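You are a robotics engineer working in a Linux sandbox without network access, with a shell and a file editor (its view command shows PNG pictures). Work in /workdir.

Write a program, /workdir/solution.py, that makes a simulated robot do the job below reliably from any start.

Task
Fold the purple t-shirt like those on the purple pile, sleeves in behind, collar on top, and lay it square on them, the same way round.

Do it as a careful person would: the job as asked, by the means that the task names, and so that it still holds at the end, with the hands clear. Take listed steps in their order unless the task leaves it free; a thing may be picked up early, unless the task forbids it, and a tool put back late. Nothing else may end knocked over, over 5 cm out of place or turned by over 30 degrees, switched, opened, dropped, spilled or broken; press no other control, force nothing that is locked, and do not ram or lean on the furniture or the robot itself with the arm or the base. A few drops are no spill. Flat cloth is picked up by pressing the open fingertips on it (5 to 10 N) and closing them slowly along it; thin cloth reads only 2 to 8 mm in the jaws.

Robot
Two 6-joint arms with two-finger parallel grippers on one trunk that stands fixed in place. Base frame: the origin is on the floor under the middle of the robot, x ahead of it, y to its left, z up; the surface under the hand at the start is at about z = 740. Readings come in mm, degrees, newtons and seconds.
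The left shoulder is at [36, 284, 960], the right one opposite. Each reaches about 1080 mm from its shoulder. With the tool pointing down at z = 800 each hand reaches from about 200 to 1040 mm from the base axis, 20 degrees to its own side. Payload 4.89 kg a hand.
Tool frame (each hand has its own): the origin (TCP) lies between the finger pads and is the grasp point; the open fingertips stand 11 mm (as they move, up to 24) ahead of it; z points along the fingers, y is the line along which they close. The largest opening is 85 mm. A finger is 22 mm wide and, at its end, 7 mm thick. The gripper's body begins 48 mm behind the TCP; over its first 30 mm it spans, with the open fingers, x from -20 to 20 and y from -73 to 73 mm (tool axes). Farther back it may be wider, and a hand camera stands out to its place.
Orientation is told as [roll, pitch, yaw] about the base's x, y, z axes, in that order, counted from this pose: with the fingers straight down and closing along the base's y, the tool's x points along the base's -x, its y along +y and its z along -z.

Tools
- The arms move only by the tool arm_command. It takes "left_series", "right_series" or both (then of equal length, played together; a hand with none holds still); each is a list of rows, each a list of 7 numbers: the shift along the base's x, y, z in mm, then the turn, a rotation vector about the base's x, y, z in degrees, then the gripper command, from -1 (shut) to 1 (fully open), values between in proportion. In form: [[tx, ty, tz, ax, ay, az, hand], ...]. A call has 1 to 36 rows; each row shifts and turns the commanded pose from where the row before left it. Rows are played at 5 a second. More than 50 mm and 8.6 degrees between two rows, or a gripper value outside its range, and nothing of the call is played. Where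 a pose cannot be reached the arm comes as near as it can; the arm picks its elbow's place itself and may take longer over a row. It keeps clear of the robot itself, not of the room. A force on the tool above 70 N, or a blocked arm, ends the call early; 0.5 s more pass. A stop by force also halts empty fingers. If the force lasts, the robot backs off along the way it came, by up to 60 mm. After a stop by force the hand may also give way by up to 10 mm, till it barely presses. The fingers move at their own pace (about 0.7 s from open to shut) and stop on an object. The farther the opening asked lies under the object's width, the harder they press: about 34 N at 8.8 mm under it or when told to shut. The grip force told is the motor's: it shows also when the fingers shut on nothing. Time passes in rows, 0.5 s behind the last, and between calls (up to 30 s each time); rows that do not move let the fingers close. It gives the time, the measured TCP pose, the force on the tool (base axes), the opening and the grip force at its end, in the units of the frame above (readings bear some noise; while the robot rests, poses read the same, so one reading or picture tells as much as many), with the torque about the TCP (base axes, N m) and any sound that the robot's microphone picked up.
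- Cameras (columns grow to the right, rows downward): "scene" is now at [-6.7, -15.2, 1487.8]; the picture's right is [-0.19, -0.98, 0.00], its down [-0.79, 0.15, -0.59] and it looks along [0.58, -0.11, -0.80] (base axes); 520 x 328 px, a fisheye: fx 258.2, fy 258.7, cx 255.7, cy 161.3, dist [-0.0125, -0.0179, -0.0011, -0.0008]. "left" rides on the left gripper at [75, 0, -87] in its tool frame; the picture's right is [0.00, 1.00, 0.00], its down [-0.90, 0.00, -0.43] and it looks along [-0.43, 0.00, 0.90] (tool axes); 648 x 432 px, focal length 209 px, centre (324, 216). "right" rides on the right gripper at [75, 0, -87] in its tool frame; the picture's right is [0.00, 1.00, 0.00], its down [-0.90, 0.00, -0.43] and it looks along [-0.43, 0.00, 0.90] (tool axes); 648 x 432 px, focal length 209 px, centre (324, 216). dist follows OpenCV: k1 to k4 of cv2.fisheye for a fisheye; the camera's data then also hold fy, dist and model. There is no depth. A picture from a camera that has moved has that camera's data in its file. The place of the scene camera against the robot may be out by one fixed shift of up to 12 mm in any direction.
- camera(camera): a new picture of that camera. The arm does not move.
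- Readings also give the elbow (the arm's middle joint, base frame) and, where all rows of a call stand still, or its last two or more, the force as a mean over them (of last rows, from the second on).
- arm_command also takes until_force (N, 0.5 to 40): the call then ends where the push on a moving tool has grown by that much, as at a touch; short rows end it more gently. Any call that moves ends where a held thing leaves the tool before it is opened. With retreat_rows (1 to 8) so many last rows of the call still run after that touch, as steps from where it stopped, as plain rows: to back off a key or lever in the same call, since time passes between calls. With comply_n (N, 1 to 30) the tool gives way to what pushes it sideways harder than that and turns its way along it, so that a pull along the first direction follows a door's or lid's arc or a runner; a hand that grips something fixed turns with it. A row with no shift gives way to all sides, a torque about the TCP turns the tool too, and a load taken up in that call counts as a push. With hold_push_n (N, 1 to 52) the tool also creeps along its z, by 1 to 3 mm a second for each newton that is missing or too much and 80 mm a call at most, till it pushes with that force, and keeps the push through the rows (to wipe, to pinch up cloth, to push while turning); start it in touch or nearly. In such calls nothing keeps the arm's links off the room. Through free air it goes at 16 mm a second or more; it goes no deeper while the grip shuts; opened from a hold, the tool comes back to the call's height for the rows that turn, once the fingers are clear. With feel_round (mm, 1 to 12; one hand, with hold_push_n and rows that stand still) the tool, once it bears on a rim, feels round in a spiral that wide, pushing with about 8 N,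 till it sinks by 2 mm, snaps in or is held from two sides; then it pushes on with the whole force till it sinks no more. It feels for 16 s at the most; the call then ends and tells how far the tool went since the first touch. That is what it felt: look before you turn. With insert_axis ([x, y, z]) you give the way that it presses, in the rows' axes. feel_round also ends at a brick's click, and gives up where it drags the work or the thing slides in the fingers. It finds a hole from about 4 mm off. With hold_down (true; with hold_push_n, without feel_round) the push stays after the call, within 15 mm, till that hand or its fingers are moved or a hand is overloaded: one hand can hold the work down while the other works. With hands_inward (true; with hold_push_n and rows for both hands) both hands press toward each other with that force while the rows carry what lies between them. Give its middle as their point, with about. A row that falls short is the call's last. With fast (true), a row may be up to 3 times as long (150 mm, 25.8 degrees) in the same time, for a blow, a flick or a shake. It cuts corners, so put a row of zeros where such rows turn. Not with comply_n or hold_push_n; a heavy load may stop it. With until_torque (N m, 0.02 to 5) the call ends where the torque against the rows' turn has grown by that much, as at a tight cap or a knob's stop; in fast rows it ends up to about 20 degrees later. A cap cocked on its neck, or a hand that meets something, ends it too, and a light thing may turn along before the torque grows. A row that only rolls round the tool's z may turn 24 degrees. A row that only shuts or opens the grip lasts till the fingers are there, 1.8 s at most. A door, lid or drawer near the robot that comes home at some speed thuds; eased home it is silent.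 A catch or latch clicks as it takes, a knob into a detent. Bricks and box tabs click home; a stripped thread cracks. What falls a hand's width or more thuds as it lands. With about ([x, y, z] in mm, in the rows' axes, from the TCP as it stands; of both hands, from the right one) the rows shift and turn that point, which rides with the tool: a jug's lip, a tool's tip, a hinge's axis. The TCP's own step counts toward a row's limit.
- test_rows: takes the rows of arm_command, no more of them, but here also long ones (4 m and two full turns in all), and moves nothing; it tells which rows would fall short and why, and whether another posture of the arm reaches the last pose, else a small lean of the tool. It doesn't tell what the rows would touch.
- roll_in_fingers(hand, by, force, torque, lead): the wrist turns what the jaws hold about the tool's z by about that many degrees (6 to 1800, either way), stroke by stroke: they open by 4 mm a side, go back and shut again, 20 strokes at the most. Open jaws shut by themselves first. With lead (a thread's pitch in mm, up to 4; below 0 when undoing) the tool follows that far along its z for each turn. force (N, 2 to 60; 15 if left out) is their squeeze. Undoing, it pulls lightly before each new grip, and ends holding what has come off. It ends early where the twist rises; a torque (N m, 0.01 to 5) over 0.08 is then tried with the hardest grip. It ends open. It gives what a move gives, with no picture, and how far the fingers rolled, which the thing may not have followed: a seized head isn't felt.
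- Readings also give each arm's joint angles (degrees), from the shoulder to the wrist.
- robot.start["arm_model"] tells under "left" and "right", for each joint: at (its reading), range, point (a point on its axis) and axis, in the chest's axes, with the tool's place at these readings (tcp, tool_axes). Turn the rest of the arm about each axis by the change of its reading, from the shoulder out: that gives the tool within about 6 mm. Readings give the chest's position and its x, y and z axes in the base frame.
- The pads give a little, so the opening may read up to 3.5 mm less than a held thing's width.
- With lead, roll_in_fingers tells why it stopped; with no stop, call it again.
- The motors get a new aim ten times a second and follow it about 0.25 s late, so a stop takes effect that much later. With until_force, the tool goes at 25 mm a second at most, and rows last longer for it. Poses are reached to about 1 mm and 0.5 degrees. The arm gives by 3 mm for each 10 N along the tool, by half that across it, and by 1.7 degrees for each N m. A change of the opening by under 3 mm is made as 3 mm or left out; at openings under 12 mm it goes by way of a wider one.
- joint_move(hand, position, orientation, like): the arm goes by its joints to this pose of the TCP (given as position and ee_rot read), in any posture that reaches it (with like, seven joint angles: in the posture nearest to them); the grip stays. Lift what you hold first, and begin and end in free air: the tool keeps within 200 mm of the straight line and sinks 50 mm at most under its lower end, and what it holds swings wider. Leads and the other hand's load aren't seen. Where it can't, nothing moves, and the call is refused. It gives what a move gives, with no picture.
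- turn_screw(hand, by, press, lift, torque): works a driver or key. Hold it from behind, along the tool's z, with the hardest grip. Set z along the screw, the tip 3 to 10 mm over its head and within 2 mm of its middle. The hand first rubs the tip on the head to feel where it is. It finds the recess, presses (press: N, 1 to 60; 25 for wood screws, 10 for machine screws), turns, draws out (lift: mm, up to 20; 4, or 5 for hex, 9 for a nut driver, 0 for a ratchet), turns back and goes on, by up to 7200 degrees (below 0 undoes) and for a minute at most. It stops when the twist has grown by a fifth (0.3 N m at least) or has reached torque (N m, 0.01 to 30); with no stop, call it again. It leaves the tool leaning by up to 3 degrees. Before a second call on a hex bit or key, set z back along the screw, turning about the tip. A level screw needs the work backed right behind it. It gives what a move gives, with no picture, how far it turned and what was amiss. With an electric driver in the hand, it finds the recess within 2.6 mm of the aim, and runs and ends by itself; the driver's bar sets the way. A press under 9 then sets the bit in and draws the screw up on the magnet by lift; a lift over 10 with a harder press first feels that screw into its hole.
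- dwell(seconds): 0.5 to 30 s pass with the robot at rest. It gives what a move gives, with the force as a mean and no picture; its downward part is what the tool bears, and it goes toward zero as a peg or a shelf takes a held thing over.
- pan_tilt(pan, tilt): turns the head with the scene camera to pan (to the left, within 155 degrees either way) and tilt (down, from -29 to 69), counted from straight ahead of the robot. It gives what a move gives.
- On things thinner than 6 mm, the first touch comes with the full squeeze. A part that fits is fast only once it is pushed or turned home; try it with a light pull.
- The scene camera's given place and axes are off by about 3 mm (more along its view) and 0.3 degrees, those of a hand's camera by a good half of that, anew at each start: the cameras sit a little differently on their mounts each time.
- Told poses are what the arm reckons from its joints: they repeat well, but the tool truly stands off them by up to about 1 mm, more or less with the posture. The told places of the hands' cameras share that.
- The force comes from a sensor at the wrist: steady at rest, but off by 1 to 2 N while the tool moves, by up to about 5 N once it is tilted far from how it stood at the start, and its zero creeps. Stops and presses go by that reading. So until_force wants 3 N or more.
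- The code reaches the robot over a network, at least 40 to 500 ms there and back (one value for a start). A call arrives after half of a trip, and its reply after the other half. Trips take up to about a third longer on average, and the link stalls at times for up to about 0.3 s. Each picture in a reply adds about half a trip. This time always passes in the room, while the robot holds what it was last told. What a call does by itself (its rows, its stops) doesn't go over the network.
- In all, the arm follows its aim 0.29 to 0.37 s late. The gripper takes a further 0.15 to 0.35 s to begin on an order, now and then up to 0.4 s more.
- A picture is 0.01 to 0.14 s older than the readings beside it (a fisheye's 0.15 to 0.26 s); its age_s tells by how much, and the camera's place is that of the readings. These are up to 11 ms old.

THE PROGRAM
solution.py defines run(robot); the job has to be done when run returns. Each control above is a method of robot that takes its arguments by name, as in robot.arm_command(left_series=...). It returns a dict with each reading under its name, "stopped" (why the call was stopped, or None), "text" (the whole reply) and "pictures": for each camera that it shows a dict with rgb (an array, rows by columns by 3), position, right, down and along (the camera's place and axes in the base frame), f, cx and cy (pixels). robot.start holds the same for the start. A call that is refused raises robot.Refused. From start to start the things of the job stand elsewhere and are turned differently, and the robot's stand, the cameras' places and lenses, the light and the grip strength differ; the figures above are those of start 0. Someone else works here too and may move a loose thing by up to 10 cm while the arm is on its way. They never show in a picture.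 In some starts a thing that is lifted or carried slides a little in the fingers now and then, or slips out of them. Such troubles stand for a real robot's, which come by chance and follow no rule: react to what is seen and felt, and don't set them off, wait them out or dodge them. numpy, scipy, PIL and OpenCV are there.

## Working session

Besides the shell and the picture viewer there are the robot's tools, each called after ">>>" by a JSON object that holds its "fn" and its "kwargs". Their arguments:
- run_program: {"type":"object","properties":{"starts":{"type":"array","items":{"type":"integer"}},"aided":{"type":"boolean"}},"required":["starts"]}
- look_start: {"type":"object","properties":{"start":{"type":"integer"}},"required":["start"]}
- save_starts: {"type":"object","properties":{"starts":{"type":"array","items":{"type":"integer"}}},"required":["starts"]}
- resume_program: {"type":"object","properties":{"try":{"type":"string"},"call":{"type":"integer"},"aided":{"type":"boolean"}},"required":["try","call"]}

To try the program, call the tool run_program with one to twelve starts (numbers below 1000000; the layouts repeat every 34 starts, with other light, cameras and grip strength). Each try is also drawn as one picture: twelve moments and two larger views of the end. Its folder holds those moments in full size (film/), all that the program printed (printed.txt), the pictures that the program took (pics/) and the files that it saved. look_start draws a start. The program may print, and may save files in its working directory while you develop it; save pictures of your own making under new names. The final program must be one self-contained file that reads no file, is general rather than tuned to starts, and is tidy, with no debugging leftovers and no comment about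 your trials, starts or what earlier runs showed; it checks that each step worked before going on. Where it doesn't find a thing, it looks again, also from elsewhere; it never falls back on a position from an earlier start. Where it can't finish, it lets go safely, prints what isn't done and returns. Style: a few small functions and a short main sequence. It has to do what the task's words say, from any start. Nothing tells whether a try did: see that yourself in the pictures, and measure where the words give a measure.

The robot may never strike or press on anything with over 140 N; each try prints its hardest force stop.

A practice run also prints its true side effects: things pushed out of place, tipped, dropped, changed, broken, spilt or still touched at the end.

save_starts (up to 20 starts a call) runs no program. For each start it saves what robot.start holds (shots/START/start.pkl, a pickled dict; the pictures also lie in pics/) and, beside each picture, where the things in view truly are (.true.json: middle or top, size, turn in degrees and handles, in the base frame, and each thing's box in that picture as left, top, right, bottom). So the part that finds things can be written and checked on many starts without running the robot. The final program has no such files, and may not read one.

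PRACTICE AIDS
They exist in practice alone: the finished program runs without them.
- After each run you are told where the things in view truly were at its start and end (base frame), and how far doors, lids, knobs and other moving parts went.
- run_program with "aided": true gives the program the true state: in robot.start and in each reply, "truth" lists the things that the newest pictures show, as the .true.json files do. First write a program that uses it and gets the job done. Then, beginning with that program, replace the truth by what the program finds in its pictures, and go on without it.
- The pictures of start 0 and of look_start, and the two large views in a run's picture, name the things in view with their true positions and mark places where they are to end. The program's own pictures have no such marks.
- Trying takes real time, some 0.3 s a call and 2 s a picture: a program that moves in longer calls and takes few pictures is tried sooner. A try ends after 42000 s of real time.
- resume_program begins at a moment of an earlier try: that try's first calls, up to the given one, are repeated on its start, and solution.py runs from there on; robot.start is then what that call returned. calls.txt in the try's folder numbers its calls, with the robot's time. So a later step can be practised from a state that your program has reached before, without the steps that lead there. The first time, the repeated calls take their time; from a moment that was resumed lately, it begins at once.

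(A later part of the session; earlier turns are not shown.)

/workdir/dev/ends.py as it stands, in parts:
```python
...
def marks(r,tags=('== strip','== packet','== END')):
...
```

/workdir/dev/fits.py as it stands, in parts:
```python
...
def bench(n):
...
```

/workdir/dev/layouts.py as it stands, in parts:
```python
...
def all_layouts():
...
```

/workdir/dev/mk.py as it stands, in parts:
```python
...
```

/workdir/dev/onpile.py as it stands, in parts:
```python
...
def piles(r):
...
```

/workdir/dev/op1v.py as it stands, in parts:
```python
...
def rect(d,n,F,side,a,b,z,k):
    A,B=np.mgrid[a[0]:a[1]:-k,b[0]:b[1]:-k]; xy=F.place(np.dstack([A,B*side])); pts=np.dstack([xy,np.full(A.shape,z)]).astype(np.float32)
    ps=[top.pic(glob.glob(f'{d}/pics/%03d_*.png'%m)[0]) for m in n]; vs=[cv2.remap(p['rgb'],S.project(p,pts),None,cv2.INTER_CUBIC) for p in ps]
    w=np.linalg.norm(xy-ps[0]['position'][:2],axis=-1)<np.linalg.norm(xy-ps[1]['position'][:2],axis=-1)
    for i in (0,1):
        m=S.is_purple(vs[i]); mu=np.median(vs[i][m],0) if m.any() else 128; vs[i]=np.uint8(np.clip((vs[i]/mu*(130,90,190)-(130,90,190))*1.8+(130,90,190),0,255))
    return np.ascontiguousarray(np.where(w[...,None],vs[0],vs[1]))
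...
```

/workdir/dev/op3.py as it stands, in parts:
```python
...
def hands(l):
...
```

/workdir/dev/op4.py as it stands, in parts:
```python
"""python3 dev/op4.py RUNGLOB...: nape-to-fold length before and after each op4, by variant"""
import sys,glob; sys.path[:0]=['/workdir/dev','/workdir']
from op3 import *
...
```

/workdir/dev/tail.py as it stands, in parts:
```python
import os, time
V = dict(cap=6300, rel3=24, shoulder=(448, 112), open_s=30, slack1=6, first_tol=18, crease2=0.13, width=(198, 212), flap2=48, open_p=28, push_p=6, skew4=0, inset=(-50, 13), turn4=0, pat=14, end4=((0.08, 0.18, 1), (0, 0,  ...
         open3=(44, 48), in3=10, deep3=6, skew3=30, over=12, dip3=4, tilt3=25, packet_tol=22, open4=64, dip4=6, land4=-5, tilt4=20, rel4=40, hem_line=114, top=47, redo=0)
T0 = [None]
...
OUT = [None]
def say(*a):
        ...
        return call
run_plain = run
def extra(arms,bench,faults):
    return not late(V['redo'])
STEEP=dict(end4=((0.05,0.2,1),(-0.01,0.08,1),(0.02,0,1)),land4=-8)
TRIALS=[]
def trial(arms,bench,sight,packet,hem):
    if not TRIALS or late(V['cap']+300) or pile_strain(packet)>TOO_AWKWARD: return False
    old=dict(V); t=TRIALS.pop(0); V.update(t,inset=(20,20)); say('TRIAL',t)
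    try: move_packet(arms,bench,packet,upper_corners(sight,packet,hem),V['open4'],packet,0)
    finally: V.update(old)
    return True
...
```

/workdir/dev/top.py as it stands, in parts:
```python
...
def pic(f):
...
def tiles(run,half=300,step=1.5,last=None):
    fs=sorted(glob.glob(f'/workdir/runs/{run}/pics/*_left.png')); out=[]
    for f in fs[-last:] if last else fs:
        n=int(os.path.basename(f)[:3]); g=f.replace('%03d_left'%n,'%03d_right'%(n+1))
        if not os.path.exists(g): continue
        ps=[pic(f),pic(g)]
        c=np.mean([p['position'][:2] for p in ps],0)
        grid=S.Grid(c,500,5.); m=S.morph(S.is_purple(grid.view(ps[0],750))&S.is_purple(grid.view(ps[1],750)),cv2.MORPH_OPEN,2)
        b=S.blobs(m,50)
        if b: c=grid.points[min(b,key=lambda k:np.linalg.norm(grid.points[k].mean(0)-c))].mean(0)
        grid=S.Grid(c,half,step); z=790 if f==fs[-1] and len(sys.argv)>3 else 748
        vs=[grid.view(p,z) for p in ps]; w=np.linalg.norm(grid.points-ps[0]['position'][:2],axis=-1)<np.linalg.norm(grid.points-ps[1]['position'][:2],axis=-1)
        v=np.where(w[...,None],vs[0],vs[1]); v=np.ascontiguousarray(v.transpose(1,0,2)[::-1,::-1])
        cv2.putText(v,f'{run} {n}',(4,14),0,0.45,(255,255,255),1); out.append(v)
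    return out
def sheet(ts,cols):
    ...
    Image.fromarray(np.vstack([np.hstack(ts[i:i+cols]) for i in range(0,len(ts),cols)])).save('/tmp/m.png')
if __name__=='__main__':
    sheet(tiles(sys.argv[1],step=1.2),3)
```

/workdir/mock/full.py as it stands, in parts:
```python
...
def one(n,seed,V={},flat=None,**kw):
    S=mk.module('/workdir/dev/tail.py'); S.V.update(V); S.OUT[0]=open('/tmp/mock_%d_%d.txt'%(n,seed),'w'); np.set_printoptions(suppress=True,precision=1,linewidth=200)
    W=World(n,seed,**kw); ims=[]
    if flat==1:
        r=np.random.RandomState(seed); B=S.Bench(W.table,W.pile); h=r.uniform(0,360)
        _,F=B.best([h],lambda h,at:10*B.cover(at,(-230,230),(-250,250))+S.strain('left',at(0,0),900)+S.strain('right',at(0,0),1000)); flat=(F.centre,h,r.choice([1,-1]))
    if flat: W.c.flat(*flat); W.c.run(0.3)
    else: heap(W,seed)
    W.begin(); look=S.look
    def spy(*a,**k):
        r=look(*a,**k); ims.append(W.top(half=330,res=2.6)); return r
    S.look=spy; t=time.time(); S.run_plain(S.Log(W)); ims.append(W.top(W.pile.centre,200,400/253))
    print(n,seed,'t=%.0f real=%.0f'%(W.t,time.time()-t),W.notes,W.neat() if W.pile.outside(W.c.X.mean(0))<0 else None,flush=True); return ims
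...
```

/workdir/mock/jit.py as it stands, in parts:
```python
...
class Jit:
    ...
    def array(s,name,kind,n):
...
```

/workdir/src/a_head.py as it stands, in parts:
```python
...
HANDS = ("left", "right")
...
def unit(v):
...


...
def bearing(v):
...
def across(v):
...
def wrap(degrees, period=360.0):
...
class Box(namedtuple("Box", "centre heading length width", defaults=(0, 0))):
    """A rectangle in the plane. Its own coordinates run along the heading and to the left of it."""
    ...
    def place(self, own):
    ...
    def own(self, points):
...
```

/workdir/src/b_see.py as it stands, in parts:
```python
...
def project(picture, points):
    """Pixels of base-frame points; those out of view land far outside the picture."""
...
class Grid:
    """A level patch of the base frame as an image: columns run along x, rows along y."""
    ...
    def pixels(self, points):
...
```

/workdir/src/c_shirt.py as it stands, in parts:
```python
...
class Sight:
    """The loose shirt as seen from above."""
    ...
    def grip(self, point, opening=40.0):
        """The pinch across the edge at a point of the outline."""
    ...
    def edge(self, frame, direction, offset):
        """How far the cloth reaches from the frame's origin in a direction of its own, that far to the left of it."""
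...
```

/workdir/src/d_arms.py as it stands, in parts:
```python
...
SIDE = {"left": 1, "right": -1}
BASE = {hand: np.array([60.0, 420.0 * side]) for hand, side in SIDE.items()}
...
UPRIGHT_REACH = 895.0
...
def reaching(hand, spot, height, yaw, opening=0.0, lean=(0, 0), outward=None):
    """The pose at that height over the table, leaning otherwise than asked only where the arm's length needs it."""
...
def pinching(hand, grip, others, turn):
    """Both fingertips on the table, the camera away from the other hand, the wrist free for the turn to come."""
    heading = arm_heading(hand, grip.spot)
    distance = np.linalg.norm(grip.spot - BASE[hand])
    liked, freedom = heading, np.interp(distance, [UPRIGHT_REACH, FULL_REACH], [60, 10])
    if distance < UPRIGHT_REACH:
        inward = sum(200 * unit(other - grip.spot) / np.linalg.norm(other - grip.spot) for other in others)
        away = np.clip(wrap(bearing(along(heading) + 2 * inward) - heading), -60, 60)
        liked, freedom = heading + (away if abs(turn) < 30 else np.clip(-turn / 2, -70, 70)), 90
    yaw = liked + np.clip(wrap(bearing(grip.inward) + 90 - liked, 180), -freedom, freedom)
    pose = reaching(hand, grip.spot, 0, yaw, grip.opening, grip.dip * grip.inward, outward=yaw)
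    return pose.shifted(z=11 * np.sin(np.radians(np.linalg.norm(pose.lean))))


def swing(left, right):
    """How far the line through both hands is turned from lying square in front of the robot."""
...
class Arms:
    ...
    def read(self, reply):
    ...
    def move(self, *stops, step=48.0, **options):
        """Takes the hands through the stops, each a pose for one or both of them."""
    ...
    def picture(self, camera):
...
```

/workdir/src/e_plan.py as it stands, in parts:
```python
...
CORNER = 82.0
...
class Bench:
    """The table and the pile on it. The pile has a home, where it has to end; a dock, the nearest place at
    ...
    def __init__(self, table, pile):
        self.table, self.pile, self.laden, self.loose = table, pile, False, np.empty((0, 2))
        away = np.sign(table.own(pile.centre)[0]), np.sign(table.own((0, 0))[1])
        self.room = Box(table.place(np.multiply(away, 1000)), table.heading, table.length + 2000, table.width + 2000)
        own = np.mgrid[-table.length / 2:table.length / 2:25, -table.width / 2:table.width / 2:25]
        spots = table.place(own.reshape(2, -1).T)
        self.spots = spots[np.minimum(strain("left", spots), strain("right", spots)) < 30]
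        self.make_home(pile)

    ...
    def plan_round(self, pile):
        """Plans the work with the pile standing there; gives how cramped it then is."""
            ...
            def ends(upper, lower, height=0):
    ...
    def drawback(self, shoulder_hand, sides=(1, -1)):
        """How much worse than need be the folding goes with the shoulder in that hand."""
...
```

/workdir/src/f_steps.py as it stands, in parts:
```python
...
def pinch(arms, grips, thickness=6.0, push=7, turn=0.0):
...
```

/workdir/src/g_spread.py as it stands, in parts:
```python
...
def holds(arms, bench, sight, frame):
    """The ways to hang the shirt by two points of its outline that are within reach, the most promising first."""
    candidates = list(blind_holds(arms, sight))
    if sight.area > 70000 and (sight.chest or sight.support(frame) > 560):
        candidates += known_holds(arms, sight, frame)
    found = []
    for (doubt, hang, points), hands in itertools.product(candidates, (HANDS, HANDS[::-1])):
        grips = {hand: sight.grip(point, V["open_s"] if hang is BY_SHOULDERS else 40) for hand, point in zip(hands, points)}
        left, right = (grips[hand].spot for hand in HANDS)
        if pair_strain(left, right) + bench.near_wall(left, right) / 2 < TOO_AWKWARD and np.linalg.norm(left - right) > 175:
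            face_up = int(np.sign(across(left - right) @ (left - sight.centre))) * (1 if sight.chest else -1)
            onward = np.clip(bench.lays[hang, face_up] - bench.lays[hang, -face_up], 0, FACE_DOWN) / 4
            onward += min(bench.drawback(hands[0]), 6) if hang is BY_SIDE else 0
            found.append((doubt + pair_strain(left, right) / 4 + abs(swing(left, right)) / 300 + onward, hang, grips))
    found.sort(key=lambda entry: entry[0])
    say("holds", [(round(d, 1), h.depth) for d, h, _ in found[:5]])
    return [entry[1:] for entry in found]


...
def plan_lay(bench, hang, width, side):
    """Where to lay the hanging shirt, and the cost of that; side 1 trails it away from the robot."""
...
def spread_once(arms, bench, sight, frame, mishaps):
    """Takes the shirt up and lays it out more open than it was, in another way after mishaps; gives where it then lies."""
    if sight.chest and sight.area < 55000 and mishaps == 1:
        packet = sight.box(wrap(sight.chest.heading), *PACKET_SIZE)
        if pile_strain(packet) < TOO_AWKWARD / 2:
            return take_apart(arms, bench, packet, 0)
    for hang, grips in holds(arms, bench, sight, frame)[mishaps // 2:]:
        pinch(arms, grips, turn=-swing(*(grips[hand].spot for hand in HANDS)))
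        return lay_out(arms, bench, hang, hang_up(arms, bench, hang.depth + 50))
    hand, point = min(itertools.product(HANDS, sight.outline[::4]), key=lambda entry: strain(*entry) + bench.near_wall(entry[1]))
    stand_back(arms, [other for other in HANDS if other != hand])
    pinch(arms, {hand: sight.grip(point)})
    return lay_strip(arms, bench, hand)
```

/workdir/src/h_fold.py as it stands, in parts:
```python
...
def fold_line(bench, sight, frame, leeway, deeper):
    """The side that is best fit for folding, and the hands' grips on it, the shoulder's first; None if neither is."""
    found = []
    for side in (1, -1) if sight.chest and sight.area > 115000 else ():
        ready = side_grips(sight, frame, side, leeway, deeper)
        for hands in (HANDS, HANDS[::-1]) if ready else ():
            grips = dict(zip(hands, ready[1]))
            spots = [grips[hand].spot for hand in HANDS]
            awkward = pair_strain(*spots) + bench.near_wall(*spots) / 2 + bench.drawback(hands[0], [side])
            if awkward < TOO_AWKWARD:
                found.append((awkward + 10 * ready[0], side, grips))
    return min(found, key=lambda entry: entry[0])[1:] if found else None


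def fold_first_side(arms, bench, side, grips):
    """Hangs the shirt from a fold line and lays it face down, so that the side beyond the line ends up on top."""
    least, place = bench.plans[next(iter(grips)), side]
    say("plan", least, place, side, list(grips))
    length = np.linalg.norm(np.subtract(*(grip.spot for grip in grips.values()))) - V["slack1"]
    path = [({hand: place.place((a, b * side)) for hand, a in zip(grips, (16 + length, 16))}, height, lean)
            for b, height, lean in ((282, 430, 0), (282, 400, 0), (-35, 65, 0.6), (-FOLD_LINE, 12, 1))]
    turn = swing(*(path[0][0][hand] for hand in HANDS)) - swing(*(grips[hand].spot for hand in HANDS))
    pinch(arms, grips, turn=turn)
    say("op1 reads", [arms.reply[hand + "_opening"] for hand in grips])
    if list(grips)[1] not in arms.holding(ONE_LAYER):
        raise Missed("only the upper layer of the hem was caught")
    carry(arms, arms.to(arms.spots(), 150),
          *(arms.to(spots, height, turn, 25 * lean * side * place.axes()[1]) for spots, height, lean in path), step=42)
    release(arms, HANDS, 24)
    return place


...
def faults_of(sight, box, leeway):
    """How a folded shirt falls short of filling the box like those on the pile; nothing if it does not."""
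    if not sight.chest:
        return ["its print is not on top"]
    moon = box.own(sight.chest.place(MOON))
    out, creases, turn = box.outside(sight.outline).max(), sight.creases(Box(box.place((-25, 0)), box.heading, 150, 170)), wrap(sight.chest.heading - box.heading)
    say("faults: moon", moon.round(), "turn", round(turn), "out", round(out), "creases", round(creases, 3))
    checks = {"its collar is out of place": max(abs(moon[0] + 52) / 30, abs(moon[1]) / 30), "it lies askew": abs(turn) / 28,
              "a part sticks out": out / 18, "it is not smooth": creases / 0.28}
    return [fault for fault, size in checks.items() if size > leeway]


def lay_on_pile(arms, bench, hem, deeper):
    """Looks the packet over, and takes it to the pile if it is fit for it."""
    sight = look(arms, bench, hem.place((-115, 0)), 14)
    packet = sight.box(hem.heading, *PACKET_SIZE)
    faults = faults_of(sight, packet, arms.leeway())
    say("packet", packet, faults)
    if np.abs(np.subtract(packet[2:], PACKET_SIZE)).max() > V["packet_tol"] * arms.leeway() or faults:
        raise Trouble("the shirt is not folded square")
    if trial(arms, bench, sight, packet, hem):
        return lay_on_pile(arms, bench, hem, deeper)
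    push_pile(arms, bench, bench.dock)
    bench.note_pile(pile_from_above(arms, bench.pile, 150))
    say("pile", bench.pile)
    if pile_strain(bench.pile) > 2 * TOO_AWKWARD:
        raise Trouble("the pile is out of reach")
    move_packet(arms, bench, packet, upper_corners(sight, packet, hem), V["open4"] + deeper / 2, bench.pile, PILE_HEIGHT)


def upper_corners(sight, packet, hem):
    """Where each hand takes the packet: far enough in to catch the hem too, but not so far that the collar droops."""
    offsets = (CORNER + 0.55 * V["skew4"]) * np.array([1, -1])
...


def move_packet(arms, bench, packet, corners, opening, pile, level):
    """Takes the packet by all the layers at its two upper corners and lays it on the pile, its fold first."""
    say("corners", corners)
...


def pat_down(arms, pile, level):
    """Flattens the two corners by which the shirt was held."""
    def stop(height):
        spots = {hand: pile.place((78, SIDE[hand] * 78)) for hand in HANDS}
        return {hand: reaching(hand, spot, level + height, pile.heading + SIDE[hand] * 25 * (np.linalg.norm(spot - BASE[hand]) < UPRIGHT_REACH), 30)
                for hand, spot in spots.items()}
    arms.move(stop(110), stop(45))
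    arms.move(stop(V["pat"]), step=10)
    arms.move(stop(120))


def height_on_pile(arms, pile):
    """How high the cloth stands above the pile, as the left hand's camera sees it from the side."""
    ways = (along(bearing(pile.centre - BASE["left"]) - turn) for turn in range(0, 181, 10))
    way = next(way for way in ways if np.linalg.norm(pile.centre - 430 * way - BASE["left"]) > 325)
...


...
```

```bash
cd /workdir; for f in runs/02[23]_*/log.txt; do grep -v '^     [TP]' $f | grep -B2 -A1 '^     !' | cut -c1-190 | sed "s|^|${f:9:8} |"; done
```

```text
start240 == lay 1.7 Box(centre=array([542., 478.]), heading=-75, length=0, width=0) 1 1 207.3496036411141
start240 #28 arm_co  t=76.3 real=1574 l(700 280 995|0 -9 -20|F -1 -0 -0|o 3.1) r(510 200 1021|0 0 68|F 2 1 -0|o 4.0) 
start240      ! right hand out of reach, approached as far as the arm can: row 22 (row 22: the arm would meet the other arm; short by 36.0 mm and 0.0 degrees)
start240 == TROUBLE the cloth slipped, or a hand was stopped
start240 --
start240 #43 arm_co  t=109.8 real=2363 l(345 577 775|0 -0 -14|F -0 0 0|o 33.6) r(238 179 772|0 -0 -32|F 0 0 0|o 33.6) 
start240 #44 arm_co  t=111.2 real=2395 l(344 577 886|0 0 -14|F -0 0 -0|o 33.6) r(239 179 880|-0 0 -32|F 0 -0 -0|o 33.6) 
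start240      ! right hand out of reach, approached as far as the arm can: row 3 (row 3: the arm would meet the other arm; short by 7.0 mm and 0.0 degrees)
start240 #45 arm_co  t=112.8 real=2396 l(348 575 892|-0 0 -16|F -0 -0 -0|o 85.2) r(243 179 886|-0 0 -30|F -0 0 -0|o 85.2) 
start240      ! left hand out of reach, approached as far as the arm can: row 1 (row 1: the arm would meet the other arm; short by 15.0 mm and 3.0 degrees)
start240      ! right hand out of reach, approached as far as the arm can: row 1 (row 1: the arm would meet the other arm; short by 19.0 mm and 5.0 degrees)
start240 #46 camera left
start240 --
start240 == LOOK area 51575.0 print 4662.5 support 168 Box(centre=array([157.7, 536.5]), heading=-40.45363603202546, length=0, width=0)
start240 #49 arm_co  t=115.3 real=2402 l(351 568 892|-0 0 -19|F -0 0 -1|o 40.4) r(250 185 885|-0 0 -23|F -0 -0 0|o 40.0) 
start240      ! left hand out of reach, approached as far as the arm can: row 1 (row 1: the arm would meet the other arm; short by 9.0 mm and 4.0 degrees)
start240 == TROUBLE the hands were stopped on their way to the cloth
start240 #50 arm_co  t=116.7 real=2403 l(351 568 892|-0 0 -19|F -0 1 -1|o 34.4) r(250 185 885|-0 0 -23|F -0 -0 0|o 34.0) 
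start240 #51 arm_co  t=117.6 real=2404 l(351 568 894|-0 0 -19|F -0 0 -0|o 34.4) r(250 185 898|-0 0 -23|F 0 -0 -1|o 34.0) 
start240      ! left hand out of reach, approached as far as the arm can: row 1 (row 1: the arm would meet the other arm; short by 32.0 mm and 0.0 degrees)
start240      ! right hand out of reach, approached as far as the arm can: row 1 (row 1: the arm would meet the other arm; short by 23.0 mm and 0.0 degrees)
start240 #52 camera scene
start241 #53 arm_co  t=149.8 real=2227 l(699 13 1192|0 -0 -90|F 0 -0 -0|o 33.7) r(699 -248 1192|-0 -0 90|F -0 0 0|o 33.7) 
start241 #54 arm_co  t=151.0 real=2228 l(698 13 1222|0 -0 -90|F -0 0 -1|o 33.7) r(698 -247 1227|-0 -0 90|F -0 0 0|o 33.7) 
start241      ! left hand out of reach, approached as far as the arm can: row 1 (row 1: joint 3 at its end (1 is at the shoulder); short by 5.0 mm and 0.0 degrees)
start241 #55 camera scene
start245 == LOOK area 51581.25 print 5018.75 support 163 Box(centre=array([665.9, 378.2]), heading=-59.620286036817575, length=0, width=0)
start245 #126 arm_co  t=286.6 real=4557 l(944 54 792|-2 -16 21|F -0 7 -4|o 40.7) r(808 -32 783|1 -1 30|F -0 -8 5|o 40.0) 
start245      ! left hand out of reach, approached as far as the arm can: row 17 (row 17: the arm would meet the other arm; short by 11.0 mm and 1.0 degrees)
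start245 #127 arm_co  t=288.9 real=4618 l(944 53 780|-2 -15 21|F -5 7 7|o 6.7) r(808 -32 774|1 -0 30|F 4 -7 6|o 10.7) 
start250 == corners {'left': array([95.3, 82. ]), 'right': array([ 95.3, -82. ])}
start250 #70 arm_co  t=175.5 real=2082 l(577 311 781|-6 0 -41|F 1 -0 0|o 64.0) r(710 194 790|0 -37 139|F -0 1 -1|o 64.5) 
start250      ! right hand out of reach, approached as far as the arm can: row 14 (row 14: joint 3 at its end (1 is at the shoulder); short by 9.0 mm and 3.0 degrees)
start250 #71 arm_co  t=179.8 real=2201 l(578 312 772|-6 -0 -40|F -1 -2 12|o 12.8) r(710 194 771|-0 -37 139|F -1 -0 10|o 8.4) 
start253 == corners {'left': array([94.6, 82. ]), 'right': array([ 94.6, -82. ])}
start253 #71 arm_co  t=197.0 real=2466 l(669 222 798|-5 0 -45|F 1 -0 -0|o 64.5) r(790 95 808|-0 -30 135|F 1 -1 0|o 64.0) 
start253      ! right hand out of reach, approached as far as the arm can: row 13 (row 13: joint 3 at its end (1 is at the shoulder); short by 9.0 mm and 3.0 degrees)
start253 #72 arm_co  t=201.5 real=2551 l(670 222 773|-5 0 -45|F 2 -0 9|o 2.9) r(790 95 774|-0 -30 135|F 0 -0 10|o 0.0) 
start253 --
start253 #73 arm_co  t=204.7 real=2627 l(671 222 775|-5 0 -45|F 1 -0 0|o 34.1) r(789 94 776|-0 -30 135|F 1 -0 1|o 33.5) 
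start253 #74 arm_co  t=205.9 real=2650 l(672 224 804|-5 0 -45|F 1 -1 -0|o 34.1) r(798 85 793|-1 -30 135|F 1 0 0|o 34.1) 
start253      ! right hand out of reach, approached as far as the arm can: row 1 (row 1: joint 3 at its end (1 is at the shoulder); short by 8.0 mm and 0.0 degrees)
start253 #75 arm_co  t=209.0 real=2661 l(655 223 1192|0 -0 -90|F 0 -0 -0|o 84.8) r(655 -38 1193|-0 -0 90|F 1 0 0|o 85.3) 
start253 --
start253 == corners {'left': array([100.2,  82. ]), 'right': array([100.2, -82. ])}
start253 #93 arm_co  t=254.7 real=3344 l(667 216 798|-5 -0 -44|F 0 -0 0|o 67.1) r(790 94 815|-0 -27 136|F 1 -0 0|o 67.1) 
start253      ! right hand out of reach, approached as far as the arm can: row 16 (row 16: joint 3 at its end (1 is at the shoulder); short by 17.0 mm and 7.0 degrees)
start253 == TROUBLE the hands were stopped on their way to the cloth
start253 #94 arm_co  t=256.5 real=3346 l(667 216 798|-5 0 -44|F 0 -1 -0|o 34.3) r(790 94 815|-0 -27 136|F 1 -0 0|o 34.3) 
start253 #95 arm_co  t=257.6 real=3347 l(669 218 833|-5 0 -44|F 1 -1 -0|o 34.3) r(792 89 825|-0 -27 136|F 1 -0 -0|o 34.3) 
start253      ! right hand out of reach, approached as far as the arm can: row 1 (row 1: joint 3 at its end (1 is at the shoulder); short by 24.0 mm and 0.0 degrees)
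start253 #96 camera scene
```

```bash
cd /workdir; cat > dev/sidev.py <<'E'
"""side views after each END: python3 dev/sidev.py RUNGLOB..."""
import sys,glob,os,re; sys.path[:0]=['/workdir/dev','/workdir']
import top,ends,onpile,numpy as np,cv2,solution as S
def items(globs):
  for g in globs:
    for d in sorted(glob.glob('/workdir/runs/'+g)):
        r=os.path.basename(d); M=ends.marks(r,('== side view',)); B=onpile.piles(r); L=open(d+'/log.txt').read().split('\n')
        Ts=[next((x for x in L[i::-1] if x.startswith('     T')),None) for i,l in enumerate(L) if l.startswith('== END')]
        for (t,a,b),box,T in zip(M,B,Ts):
            yield r,top.pic(glob.glob(f'{d}/pics/%03d_*.png'%a)[0]),box,T
if __name__=='__main__':
    ts=[]
    for r,p,box,T in items(sys.argv[1:]):
        way=S.unit(np.array(p['along'][:2])); h,o=np.mgrid[90:-50:-0.7,180:-180:-0.7]
        scr=np.dstack([box.centre+o[...,None]*S.across(way),781+h]).astype(np.float32); v=cv2.remap(p['rgb'],S.project(p,scr),None,cv2.INTER_CUBIC)
        n=box.own(np.array(T.split(' N ')[1].split()[:2],float))[0] if T else 0
        cv2.putText(v,'%s nape %.0f view %.0f cam %s z%.0f'%(r[9:],n,S.wrap(S.bearing(way)-box.heading),box.own(np.array(p['position'])).round(),p['position'][2]-781),(4,14),0,0.5,(0,0,0),2); ts.append(v)
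    top.sheet(ts,3)
E
rm -f /tmp/m.png; python3 dev/sidev.py '022_*' '023_*'
```

```text
(no output)
```

View /tmp/m.png

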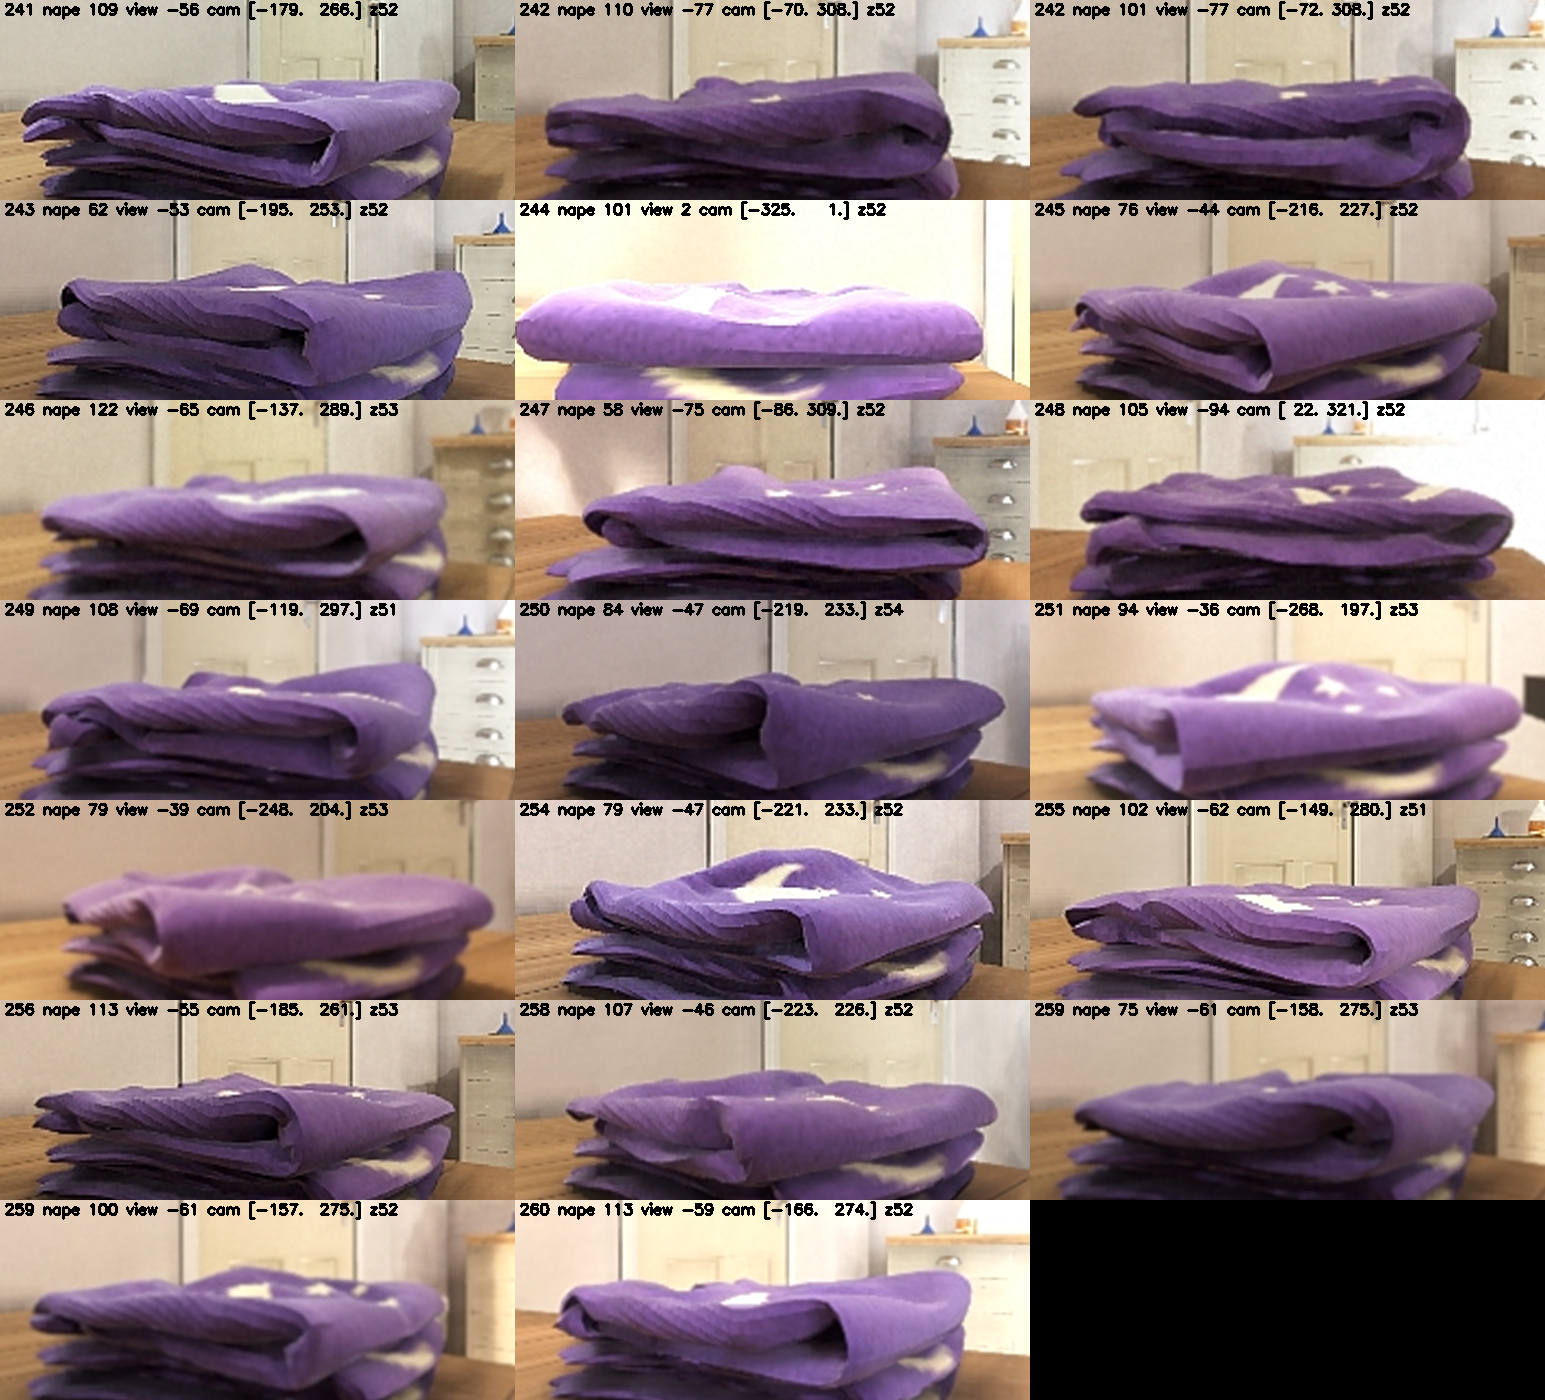

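```bash
cd /workdir; cp -r src /tmp/src_023; cat dev/sub.py; python3 - <<'E'
import sys; sys.path.insert(0,'dev')
def sub(f,a,b):
    p='src/'+f+'.py' if not f.startswith('dev/') else f; s=open(p).read(); assert s.count(a)==1,(f,a,s.count(a)); open(p,'w').write(s.replace(a,b))
sub('d_arms',"grip.dip * grip.inward, outward=yaw)","grip.dip * grip.inward, yaw if abs(yaw - heading) <= 60 else heading)")
sub('e_plan',"self.table, self.pile, self.laden, self.loose = table, pile, False, np.empty((0, 2))","self.table, self.pile, self.laden, self.loose, self.hangs = table, pile, False, np.empty((0, 2)), []")
sub('g_spread',"""            onward += min(bench.drawback(hands[0]), 6) if hang is BY_SIDE else 0
""","""            onward += min(bench.drawback(hands[0]), 6) * (hang is BY_SIDE) + 1.2 * bench.hangs[-4:].count(hang)
""")
sub('g_spread',"""        pinch(arms, grips, turn=-swing(""","""        bench.hangs.append(hang)
        pinch(arms, grips, turn=-swing(""")
sub('h_fold',"bench.drawback(hands[0], [side])\n","bench.drawback(hands[0], [side]) / max(1, len(bench.hangs) / 5)\n")
sub('h_fold',"""    say("plan", least""","""    bench.hangs.clear()
    say("plan", least""")
sub('h_fold',"max(abs(moon[0] + 52) / 30, abs(moon[1]) / 30)","max(abs(box.length / 2 - moon[0] - 168) / 20, abs(moon[1]) / 30)")
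s=open('src/h_fold.py').read()
a=s.index('def upper_corners'); b=s.index('def move_packet')
s=s[:a]+'''def upper_corners(sight, packet):
    """Where each hand takes the packet, far enough in to catch the hem too."""
    say("edges", [round(sight.edge(packet, 0, SIDE[hand] * CORNER) - packet.length / 2) for hand in HANDS])
    return {hand: np.array([min(sight.edge(packet, 0, SIDE[hand] * CORNER) - 4, packet.length / 2 - V["inset"]),
                            SIDE[hand] * (CORNER + 0.55 * V["skew4"])]) for hand in HANDS}


'''+s[b:]
s=s.replace("upper_corners(sight, packet, hem)","upper_corners(sight, packet)")
a=s.index('def pat_down'); b=s.index('def height_on_pile')
s=s[:a]+'''def pat_down(arms, pile, level):
    """Flattens the corners of the shirt that has just been laid on the pile."""
    def stop(lengthwise, height):
        spots = {hand: pile.place((lengthwise, SIDE[hand] * 78)) for hand in HANDS}
        return {hand: reaching(hand, spot, level + height, pile.heading + SIDE[hand] * 25 * (np.linalg.norm(spot - BASE[hand]) < UPRIGHT_REACH), 30)
                for hand, spot in spots.items()}
    for lengthwise in (78, -88):
        peek(arms)
        arms.move(stop(lengthwise, 110), stop(lengthwise, 45))
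        arms.move(stop(lengthwise, V["pat"]), step=10)
        arms.move(stop(lengthwise, 110))


'''+s[b:]
open('src/h_fold.py','w').write(s)
t=open('dev/tail.py').read()
t=t.replace("skew4=0, inset=(-50, 13)","skew4=25, inset=18").replace("end4=((0.08, 0.18, 1), (0, 0, 1))","end4=((0.05,0.2,1),(-0.01,0.08,1),(0.02,0,1))").replace("land4=-5, tilt4=20","land4=-8, tilt4=8").replace("top=47","top=43")
t=t.replace("V.update(t,inset=(20,20))","V.update(t)").replace("upper_corners(sight,packet,hem)","upper_corners(sight,packet)")
t=t.replace("run_plain = run\n","run_plain = run\ndef peek(arms):\n    if OUT[0]: arms.picture('scene'); say('peek')\n")
open('dev/tail.py','w').write(t)
E
python3 dev/mk.py dev/tail.py
cat > dev/ideal.py <<'E'
"""ideal kinematic chain of hangs per layout: python3 dev/ideal.py LAYOUTS"""
import sys,types; sys.path[:0]=['/workdir/dev','/workdir/mock','/workdir']
import numpy as np,cv2,solution as S
from layouts import all_layouts
from multiprocessing import Pool
def sight(F,up):
    g=S.Grid(F.place((230,0)),420,2.5); m=np.zeros(g.points.shape[:2],np.uint8); cv2.fillPoly(m,[np.int32(g.pixels(F.place(S.PATTERN)))],1)
    o=F.own(g.points); pale=(np.linalg.norm(o-S.MOON,axis=-1)<56)&(np.linalg.norm(o-S.BITE,axis=-1)>45)&up
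    return S.Sight(g,m>0,pale,np.zeros_like(pale))
N={455:'S',400:'D',490:'H',510:'A'}
def chain(b,F,up,held=None):
    b.hangs.clear(); txt=''; arms=types.SimpleNamespace(held_near=lambda p:False)
    for k in range(12):
        s=sight(F,up); real=S.side_grips
        S.side_grips=lambda s_,f,side,*a:None if side==held else real(s_,f,side,*a)
        line=S.fold_line(b,s,F,1.15,0); S.side_grips=real
        if line: return txt+'[%s%+d %.0f]'%(next(iter(line[1]))[0],line[0],b.plans[next(iter(line[1])),line[0]][0])
        H=S.holds(arms,b,s,F)
        if not H: return txt+'none'
        hang,G=H[0]; b.hangs.append(hang); l,r=(G[h].spot for h in S.HANDS); w=np.linalg.norm(l-r)
        face_up=int(np.sign(S.across(l-r)@(l-s.centre)))*(1 if up else -1)
        P={sd:S.plan_lay(b,hang,w,sd) for sd in (1,-1)}; sd=min(P,key=lambda sd:P[sd][0]+S.FACE_DOWN*(sd!=face_up)); L=P[sd][1]
        o=F.own(np.array([l,r])); held=int(np.sign(o[:,1].mean())) if hang is S.BY_SIDE else None
        nup=sd==face_up
        if nup!=up: o=o*(1,-1); held=held and -held
        l2,r2=L.place((0,sd*w/2)),L.place((0,-sd*w/2)); h=S.bearing(l2-r2)-S.bearing(o[0]-o[1]); F=S.Box(S.Box(l2,h).place(-o[0]),h); up=nup
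        txt+=N[hang.depth]+('' if up else '!')
    return txt+'LOOP'
def one(n):
    l=all_layouts()[n]; b=S.Bench(S.Box(*l['table']),S.Box(l['pile'][0],l['pile'][1],215,200))
    if b.park: b.plan_round(b.park)
    txt='%2d %s plans %s '%(n,'park' if b.park else '    ',' '.join('%4.1f'%v[0] for v in b.plans.values()))
    for hang,a,w in ((S.BY_HEM,12,300),(S.BY_SHOULDERS,440,220)):
        for sd in (1,-1):
            L=S.plan_lay(b,hang,w,sd)[1]; h=L.heading+180*(a>100); F=S.Box(S.Box(L.centre,h).place((-a,0)),h)
            txt+=' | %s%+d '%(N[hang.depth],sd)+chain(b,F,True)
    return txt
if __name__=='__main__':
    for t in Pool(2).imap(one,[int(a) for a in sys.argv[1:]] or range(34)): print(t,flush=True)
E
timeout 570 python3 dev/ideal.py 19 16 13 1 6 28 23 32 20 12 3 14 29
```

```text
def sub(f,*pairs):
    f='/workdir/'+f; s=open(f).read()
    for a,b in zip(pairs[::2],pairs[1::2]):
        assert s.count(a)==1,(f,a,s.count(a)); s=s.replace(a,b)
    open(f,'w').write(s)
def swap(f,start,end,new):
    f='/workdir/'+f; s=open(f).read(); i=s.index(start); j=s.index(end,i+1) if end else len(s)
    open(f,'w').write(s[:i]+new+s[j:])
19      plans 13.4 67.9  9.5 23.9  | H+1 HSHD[r+1 10] | H-1 [l+1 13] | S+1 [l+1 13] | S-1 HSHD[r+1 10]
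16      plans 15.6 41.9  5.8 17.4  | H+1 HSHD[r+1 6] | H-1 HSHSHHS[l+1 16] | S+1 HSHSHHS[l+1 16] | S-1 HSHD[r+1 6]
13 park plans  3.9 41.7  3.9  6.9  | H+1 [r+1 4] | H-1 [l+1 4] | S+1 [l+1 4] | S-1 [r+1 4]
 1 park plans  2.9 28.8  4.0  5.5  | H+1 [r+1 4] | H-1 [l+1 3] | S+1 [l+1 3] | S-1 [r+1 4]
 6 park plans 14.7 81.8 11.2 10.3  | H+1 [l+1 15] | H-1 [l+1 15] | S+1 [r-1 10] | S-1 [r-1 10]
28 park plans  6.9 61.1 11.3  9.3  | H+1 [l+1 7] | H-1 [l+1 7] | S+1 [r-1 9] | S-1 [l+1 7]
23 park plans  5.1 47.0  7.9  7.1  | H+1 [r-1 7] | H-1 [l+1 5] | S+1 [l+1 5] | S-1 [r-1 7]
32      plans 12.3 13.5 73.7 24.5  | H+1 [l+1 12] | H-1 HHSHSHHS[r-1 25] | S+1 HHSHSHHS[r-1 25] | S-1 [l+1 12]
20      plans  7.0 32.7  3.2  4.5  | H+1 [r+1 3] | H-1 [l+1 7] | S+1 [l+1 7] | S-1 [r-1 4]
12      plans  7.4 26.4  2.9  4.3  | H+1 [r+1 3] | H-1 [l+1 7] | S+1 [l+1 7] | S-1 [r+1 3]
 3      plans  2.6  5.8  3.8  2.5  | H+1 [r+1 4] | H-1 [r+1 4] | S+1 [r+1 4] | S-1 [r+1 4]
14      plans  2.3  8.4  3.3  2.6  | H+1 [r+1 3] | H-1 [r+1 3] | S+1 [r+1 3] | S-1 [r+1 3]
29      plans  2.7  6.1  2.7  3.2  | H+1 [r-1 3] | H-1 [l+1 3] | S+1 [l+1 3] | S-1 [r-1 3]
```

```bash
cd /workdir; cp solution.py dev/sol_pre_tidy.py; rm -rf /tmp/src_pre; cp -r src /tmp/src_pre; cp -r src keep/src_pre_tidy; cat dev/mk.py; cat /tmp/r3.py /tmp/r1.py; cat mock/full.py; awk 'length>120' src/*.py | wc -l; python3 -V; python3 -m pyflakes --version; python3 -m black --version; python3 -m pycodestyle --version
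```

```text
import sys,glob,os
def source(tail=None,only=None):
    s=''.join(open(f).read() for f in sorted(glob.glob('/workdir/src/*.py')) if not only or os.path.basename(f)[0] in only)
    return s+(open(tail).read() if tail else '')
def module(tail=None,only=None):
    import types,linecache
    m=types.ModuleType('sol'); src=source(tail,only); name='<sol %s %s>'%(tail,only); linecache.cache[name]=(len(src),None,src.splitlines(True),name); exec(compile(src,name,'exec'),m.__dict__); return m
if __name__=='__main__':
    open('/workdir/solution.py','w').write(source(sys.argv[1] if len(sys.argv)>1 else None))
import sys;sys.path.insert(0,'/workdir/mock')
from full import *
def go(n,case):
    S=mk.module('/workdir/dev/tail.py'); S.OUT[0]=open('/tmp/mock_%d.txt'%n,'w'); np.set_printoptions(suppress=True,precision=1,linewidth=200); S.variants('start%d'%n); S.T0[0]=time.time()
    W=World(n,1); B=S.Bench(W.table,W.pile)
    _,F=B.best([170],lambda h,at:10*B.cover(at,(-230,230),(-250,250))+S.strain('left',at(0,0),900)+S.strain('right',at(0,0),1000)); W.c.flat(F.centre,170,1); W.c.run(.3)
    W.begin(); arms=S.Arms(S.Log(W)); b=S.survey(arms); s=S.look(arms,b,F.centre)
    try:
        if case==0:
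            line=S.fold_line(b,s,s.fit(),1.5,0); p=S.fold_first_side(arms,b,*line); S.V.update(first_tol=50,crease2=1,strip_tol=80)
            p=S.fold_second_side(arms,b,p,line[0],0)
            S.push_pile(arms,b,b.dock); S.take_apart(arms,b,S.Box(p.place((350,0)),p.heading+180),0)
        else:
            pk=S.Box(F.centre,0,230,207); hem=S.Box(pk.place((100,0)),0)
            while S.trial(arms,b,s,pk,hem): pass
    except S.Trouble as e: print('trouble',e)
    print(n,W.t,W.notes)
pmap(go,[(3,0),(4,1)])
import sys;sys.path.insert(0,'/workdir/mock')
from full import *
show(pmap(one,[dict(n=n,seed=s,flat=1,V=dict(cap=200,pat=1,redo=-1,**v)) for n,s,v in((13,1,dict()),(19,2,dict(dip3=7, open4=60)))]),9)
from world import *
from par import pmap
import time,os,io,re
def heap(W,seed):
    f='/tmp/heap_%d.npy'%seed; c=W.c
    if not os.path.exists(f):
        r=np.random.RandomState(seed); c.flat((5000,5000),r.uniform(0,360),r.choice([-1,1])); c.run(.2); A=c.A; k=r.randint(len(c.tri)); p=c.X[c.tri[k]].mean(0)
        A['AI'][:3]=c.tri[k]; A['AW'][0]=(1/3,1/3,1/3,.3); c.j.set(na=1); ph=r.rand()*6
        path=[p+(0,0,z) for z in np.arange(0,600,7)]; path+=[path[-1]]*30; path+=[p+(45*np.sin(z/55+ph)*min(1,(600-z)/99),45*np.cos(z/55+ph)*min(1,(600-z)/99),z) for z in np.arange(600,40,-4)]
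        for a,b in zip(path,path[1:]): A['A0'][0,:3]=a; A['A1'][0,:3]=b; c.run(.02)
        c.j.set(na=0); c.run(1); np.save(f,c.X.copy()); print('heap',seed,c.cross())
    X=np.load(f); X[:,:2]-=(X[:,:2].min(0)+X[:,:2].max(0))/2; X[:,:2]+=W.tee['centre'][:2]
    while W.pile.outside(X).min()<25: X[:,:2]+=W.pile.axes()[1]*10
    c.put(X); c.run(0.3)
def one(n,seed,V={},flat=None,**kw):
    S=mk.module('/workdir/dev/tail.py'); S.V.update(V); S.OUT[0]=open('/tmp/mock_%d_%d.txt'%(n,seed),'w'); np.set_printoptions(suppress=True,precision=1,linewidth=200)
    W=World(n,seed,**kw); ims=[]
    if flat==1:
        r=np.random.RandomState(seed); B=S.Bench(W.table,W.pile); h=r.uniform(0,360)
        _,F=B.best([h],lambda h,at:10*B.cover(at,(-230,230),(-250,250))+S.strain('left',at(0,0),900)+S.strain('right',at(0,0),1000)); flat=(F.centre,h,r.choice([1,-1]))
    if flat: W.c.flat(*flat); W.c.run(0.3)
    else: heap(W,seed)
    W.begin(); look=S.look
    def spy(*a,**k):
        r=look(*a,**k); ims.append(W.top(half=330,res=2.6)); return r
    S.look=spy; t=time.time(); S.run_plain(S.Log(W)); ims.append(W.top(W.pile.centre,200,400/253))
    print(n,seed,'t=%.0f real=%.0f'%(W.t,time.time()-t),W.notes,W.neat() if W.pile.outside(W.c.X.mean(0))<0 else None,flush=True); return ims
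def show(R,n=8):
    R=[r or [] for r in R]; cv2.imwrite('/tmp/m.png',mont(sum([(r[:n-1]+r[n-1:][-1:]+[np.zeros((9,9,3),np.uint8)]*n)[:n] for r in R],[]),n))
if __name__=='__main__':
    show(pmap(one,[tuple(map(int,a.split(':'))) for a in sys.argv[1:]]))
48
Python 3.13.15
python3.13: No module named pyflakes
python3.13: No module named black
python3.13: No module named pycodestyle
```

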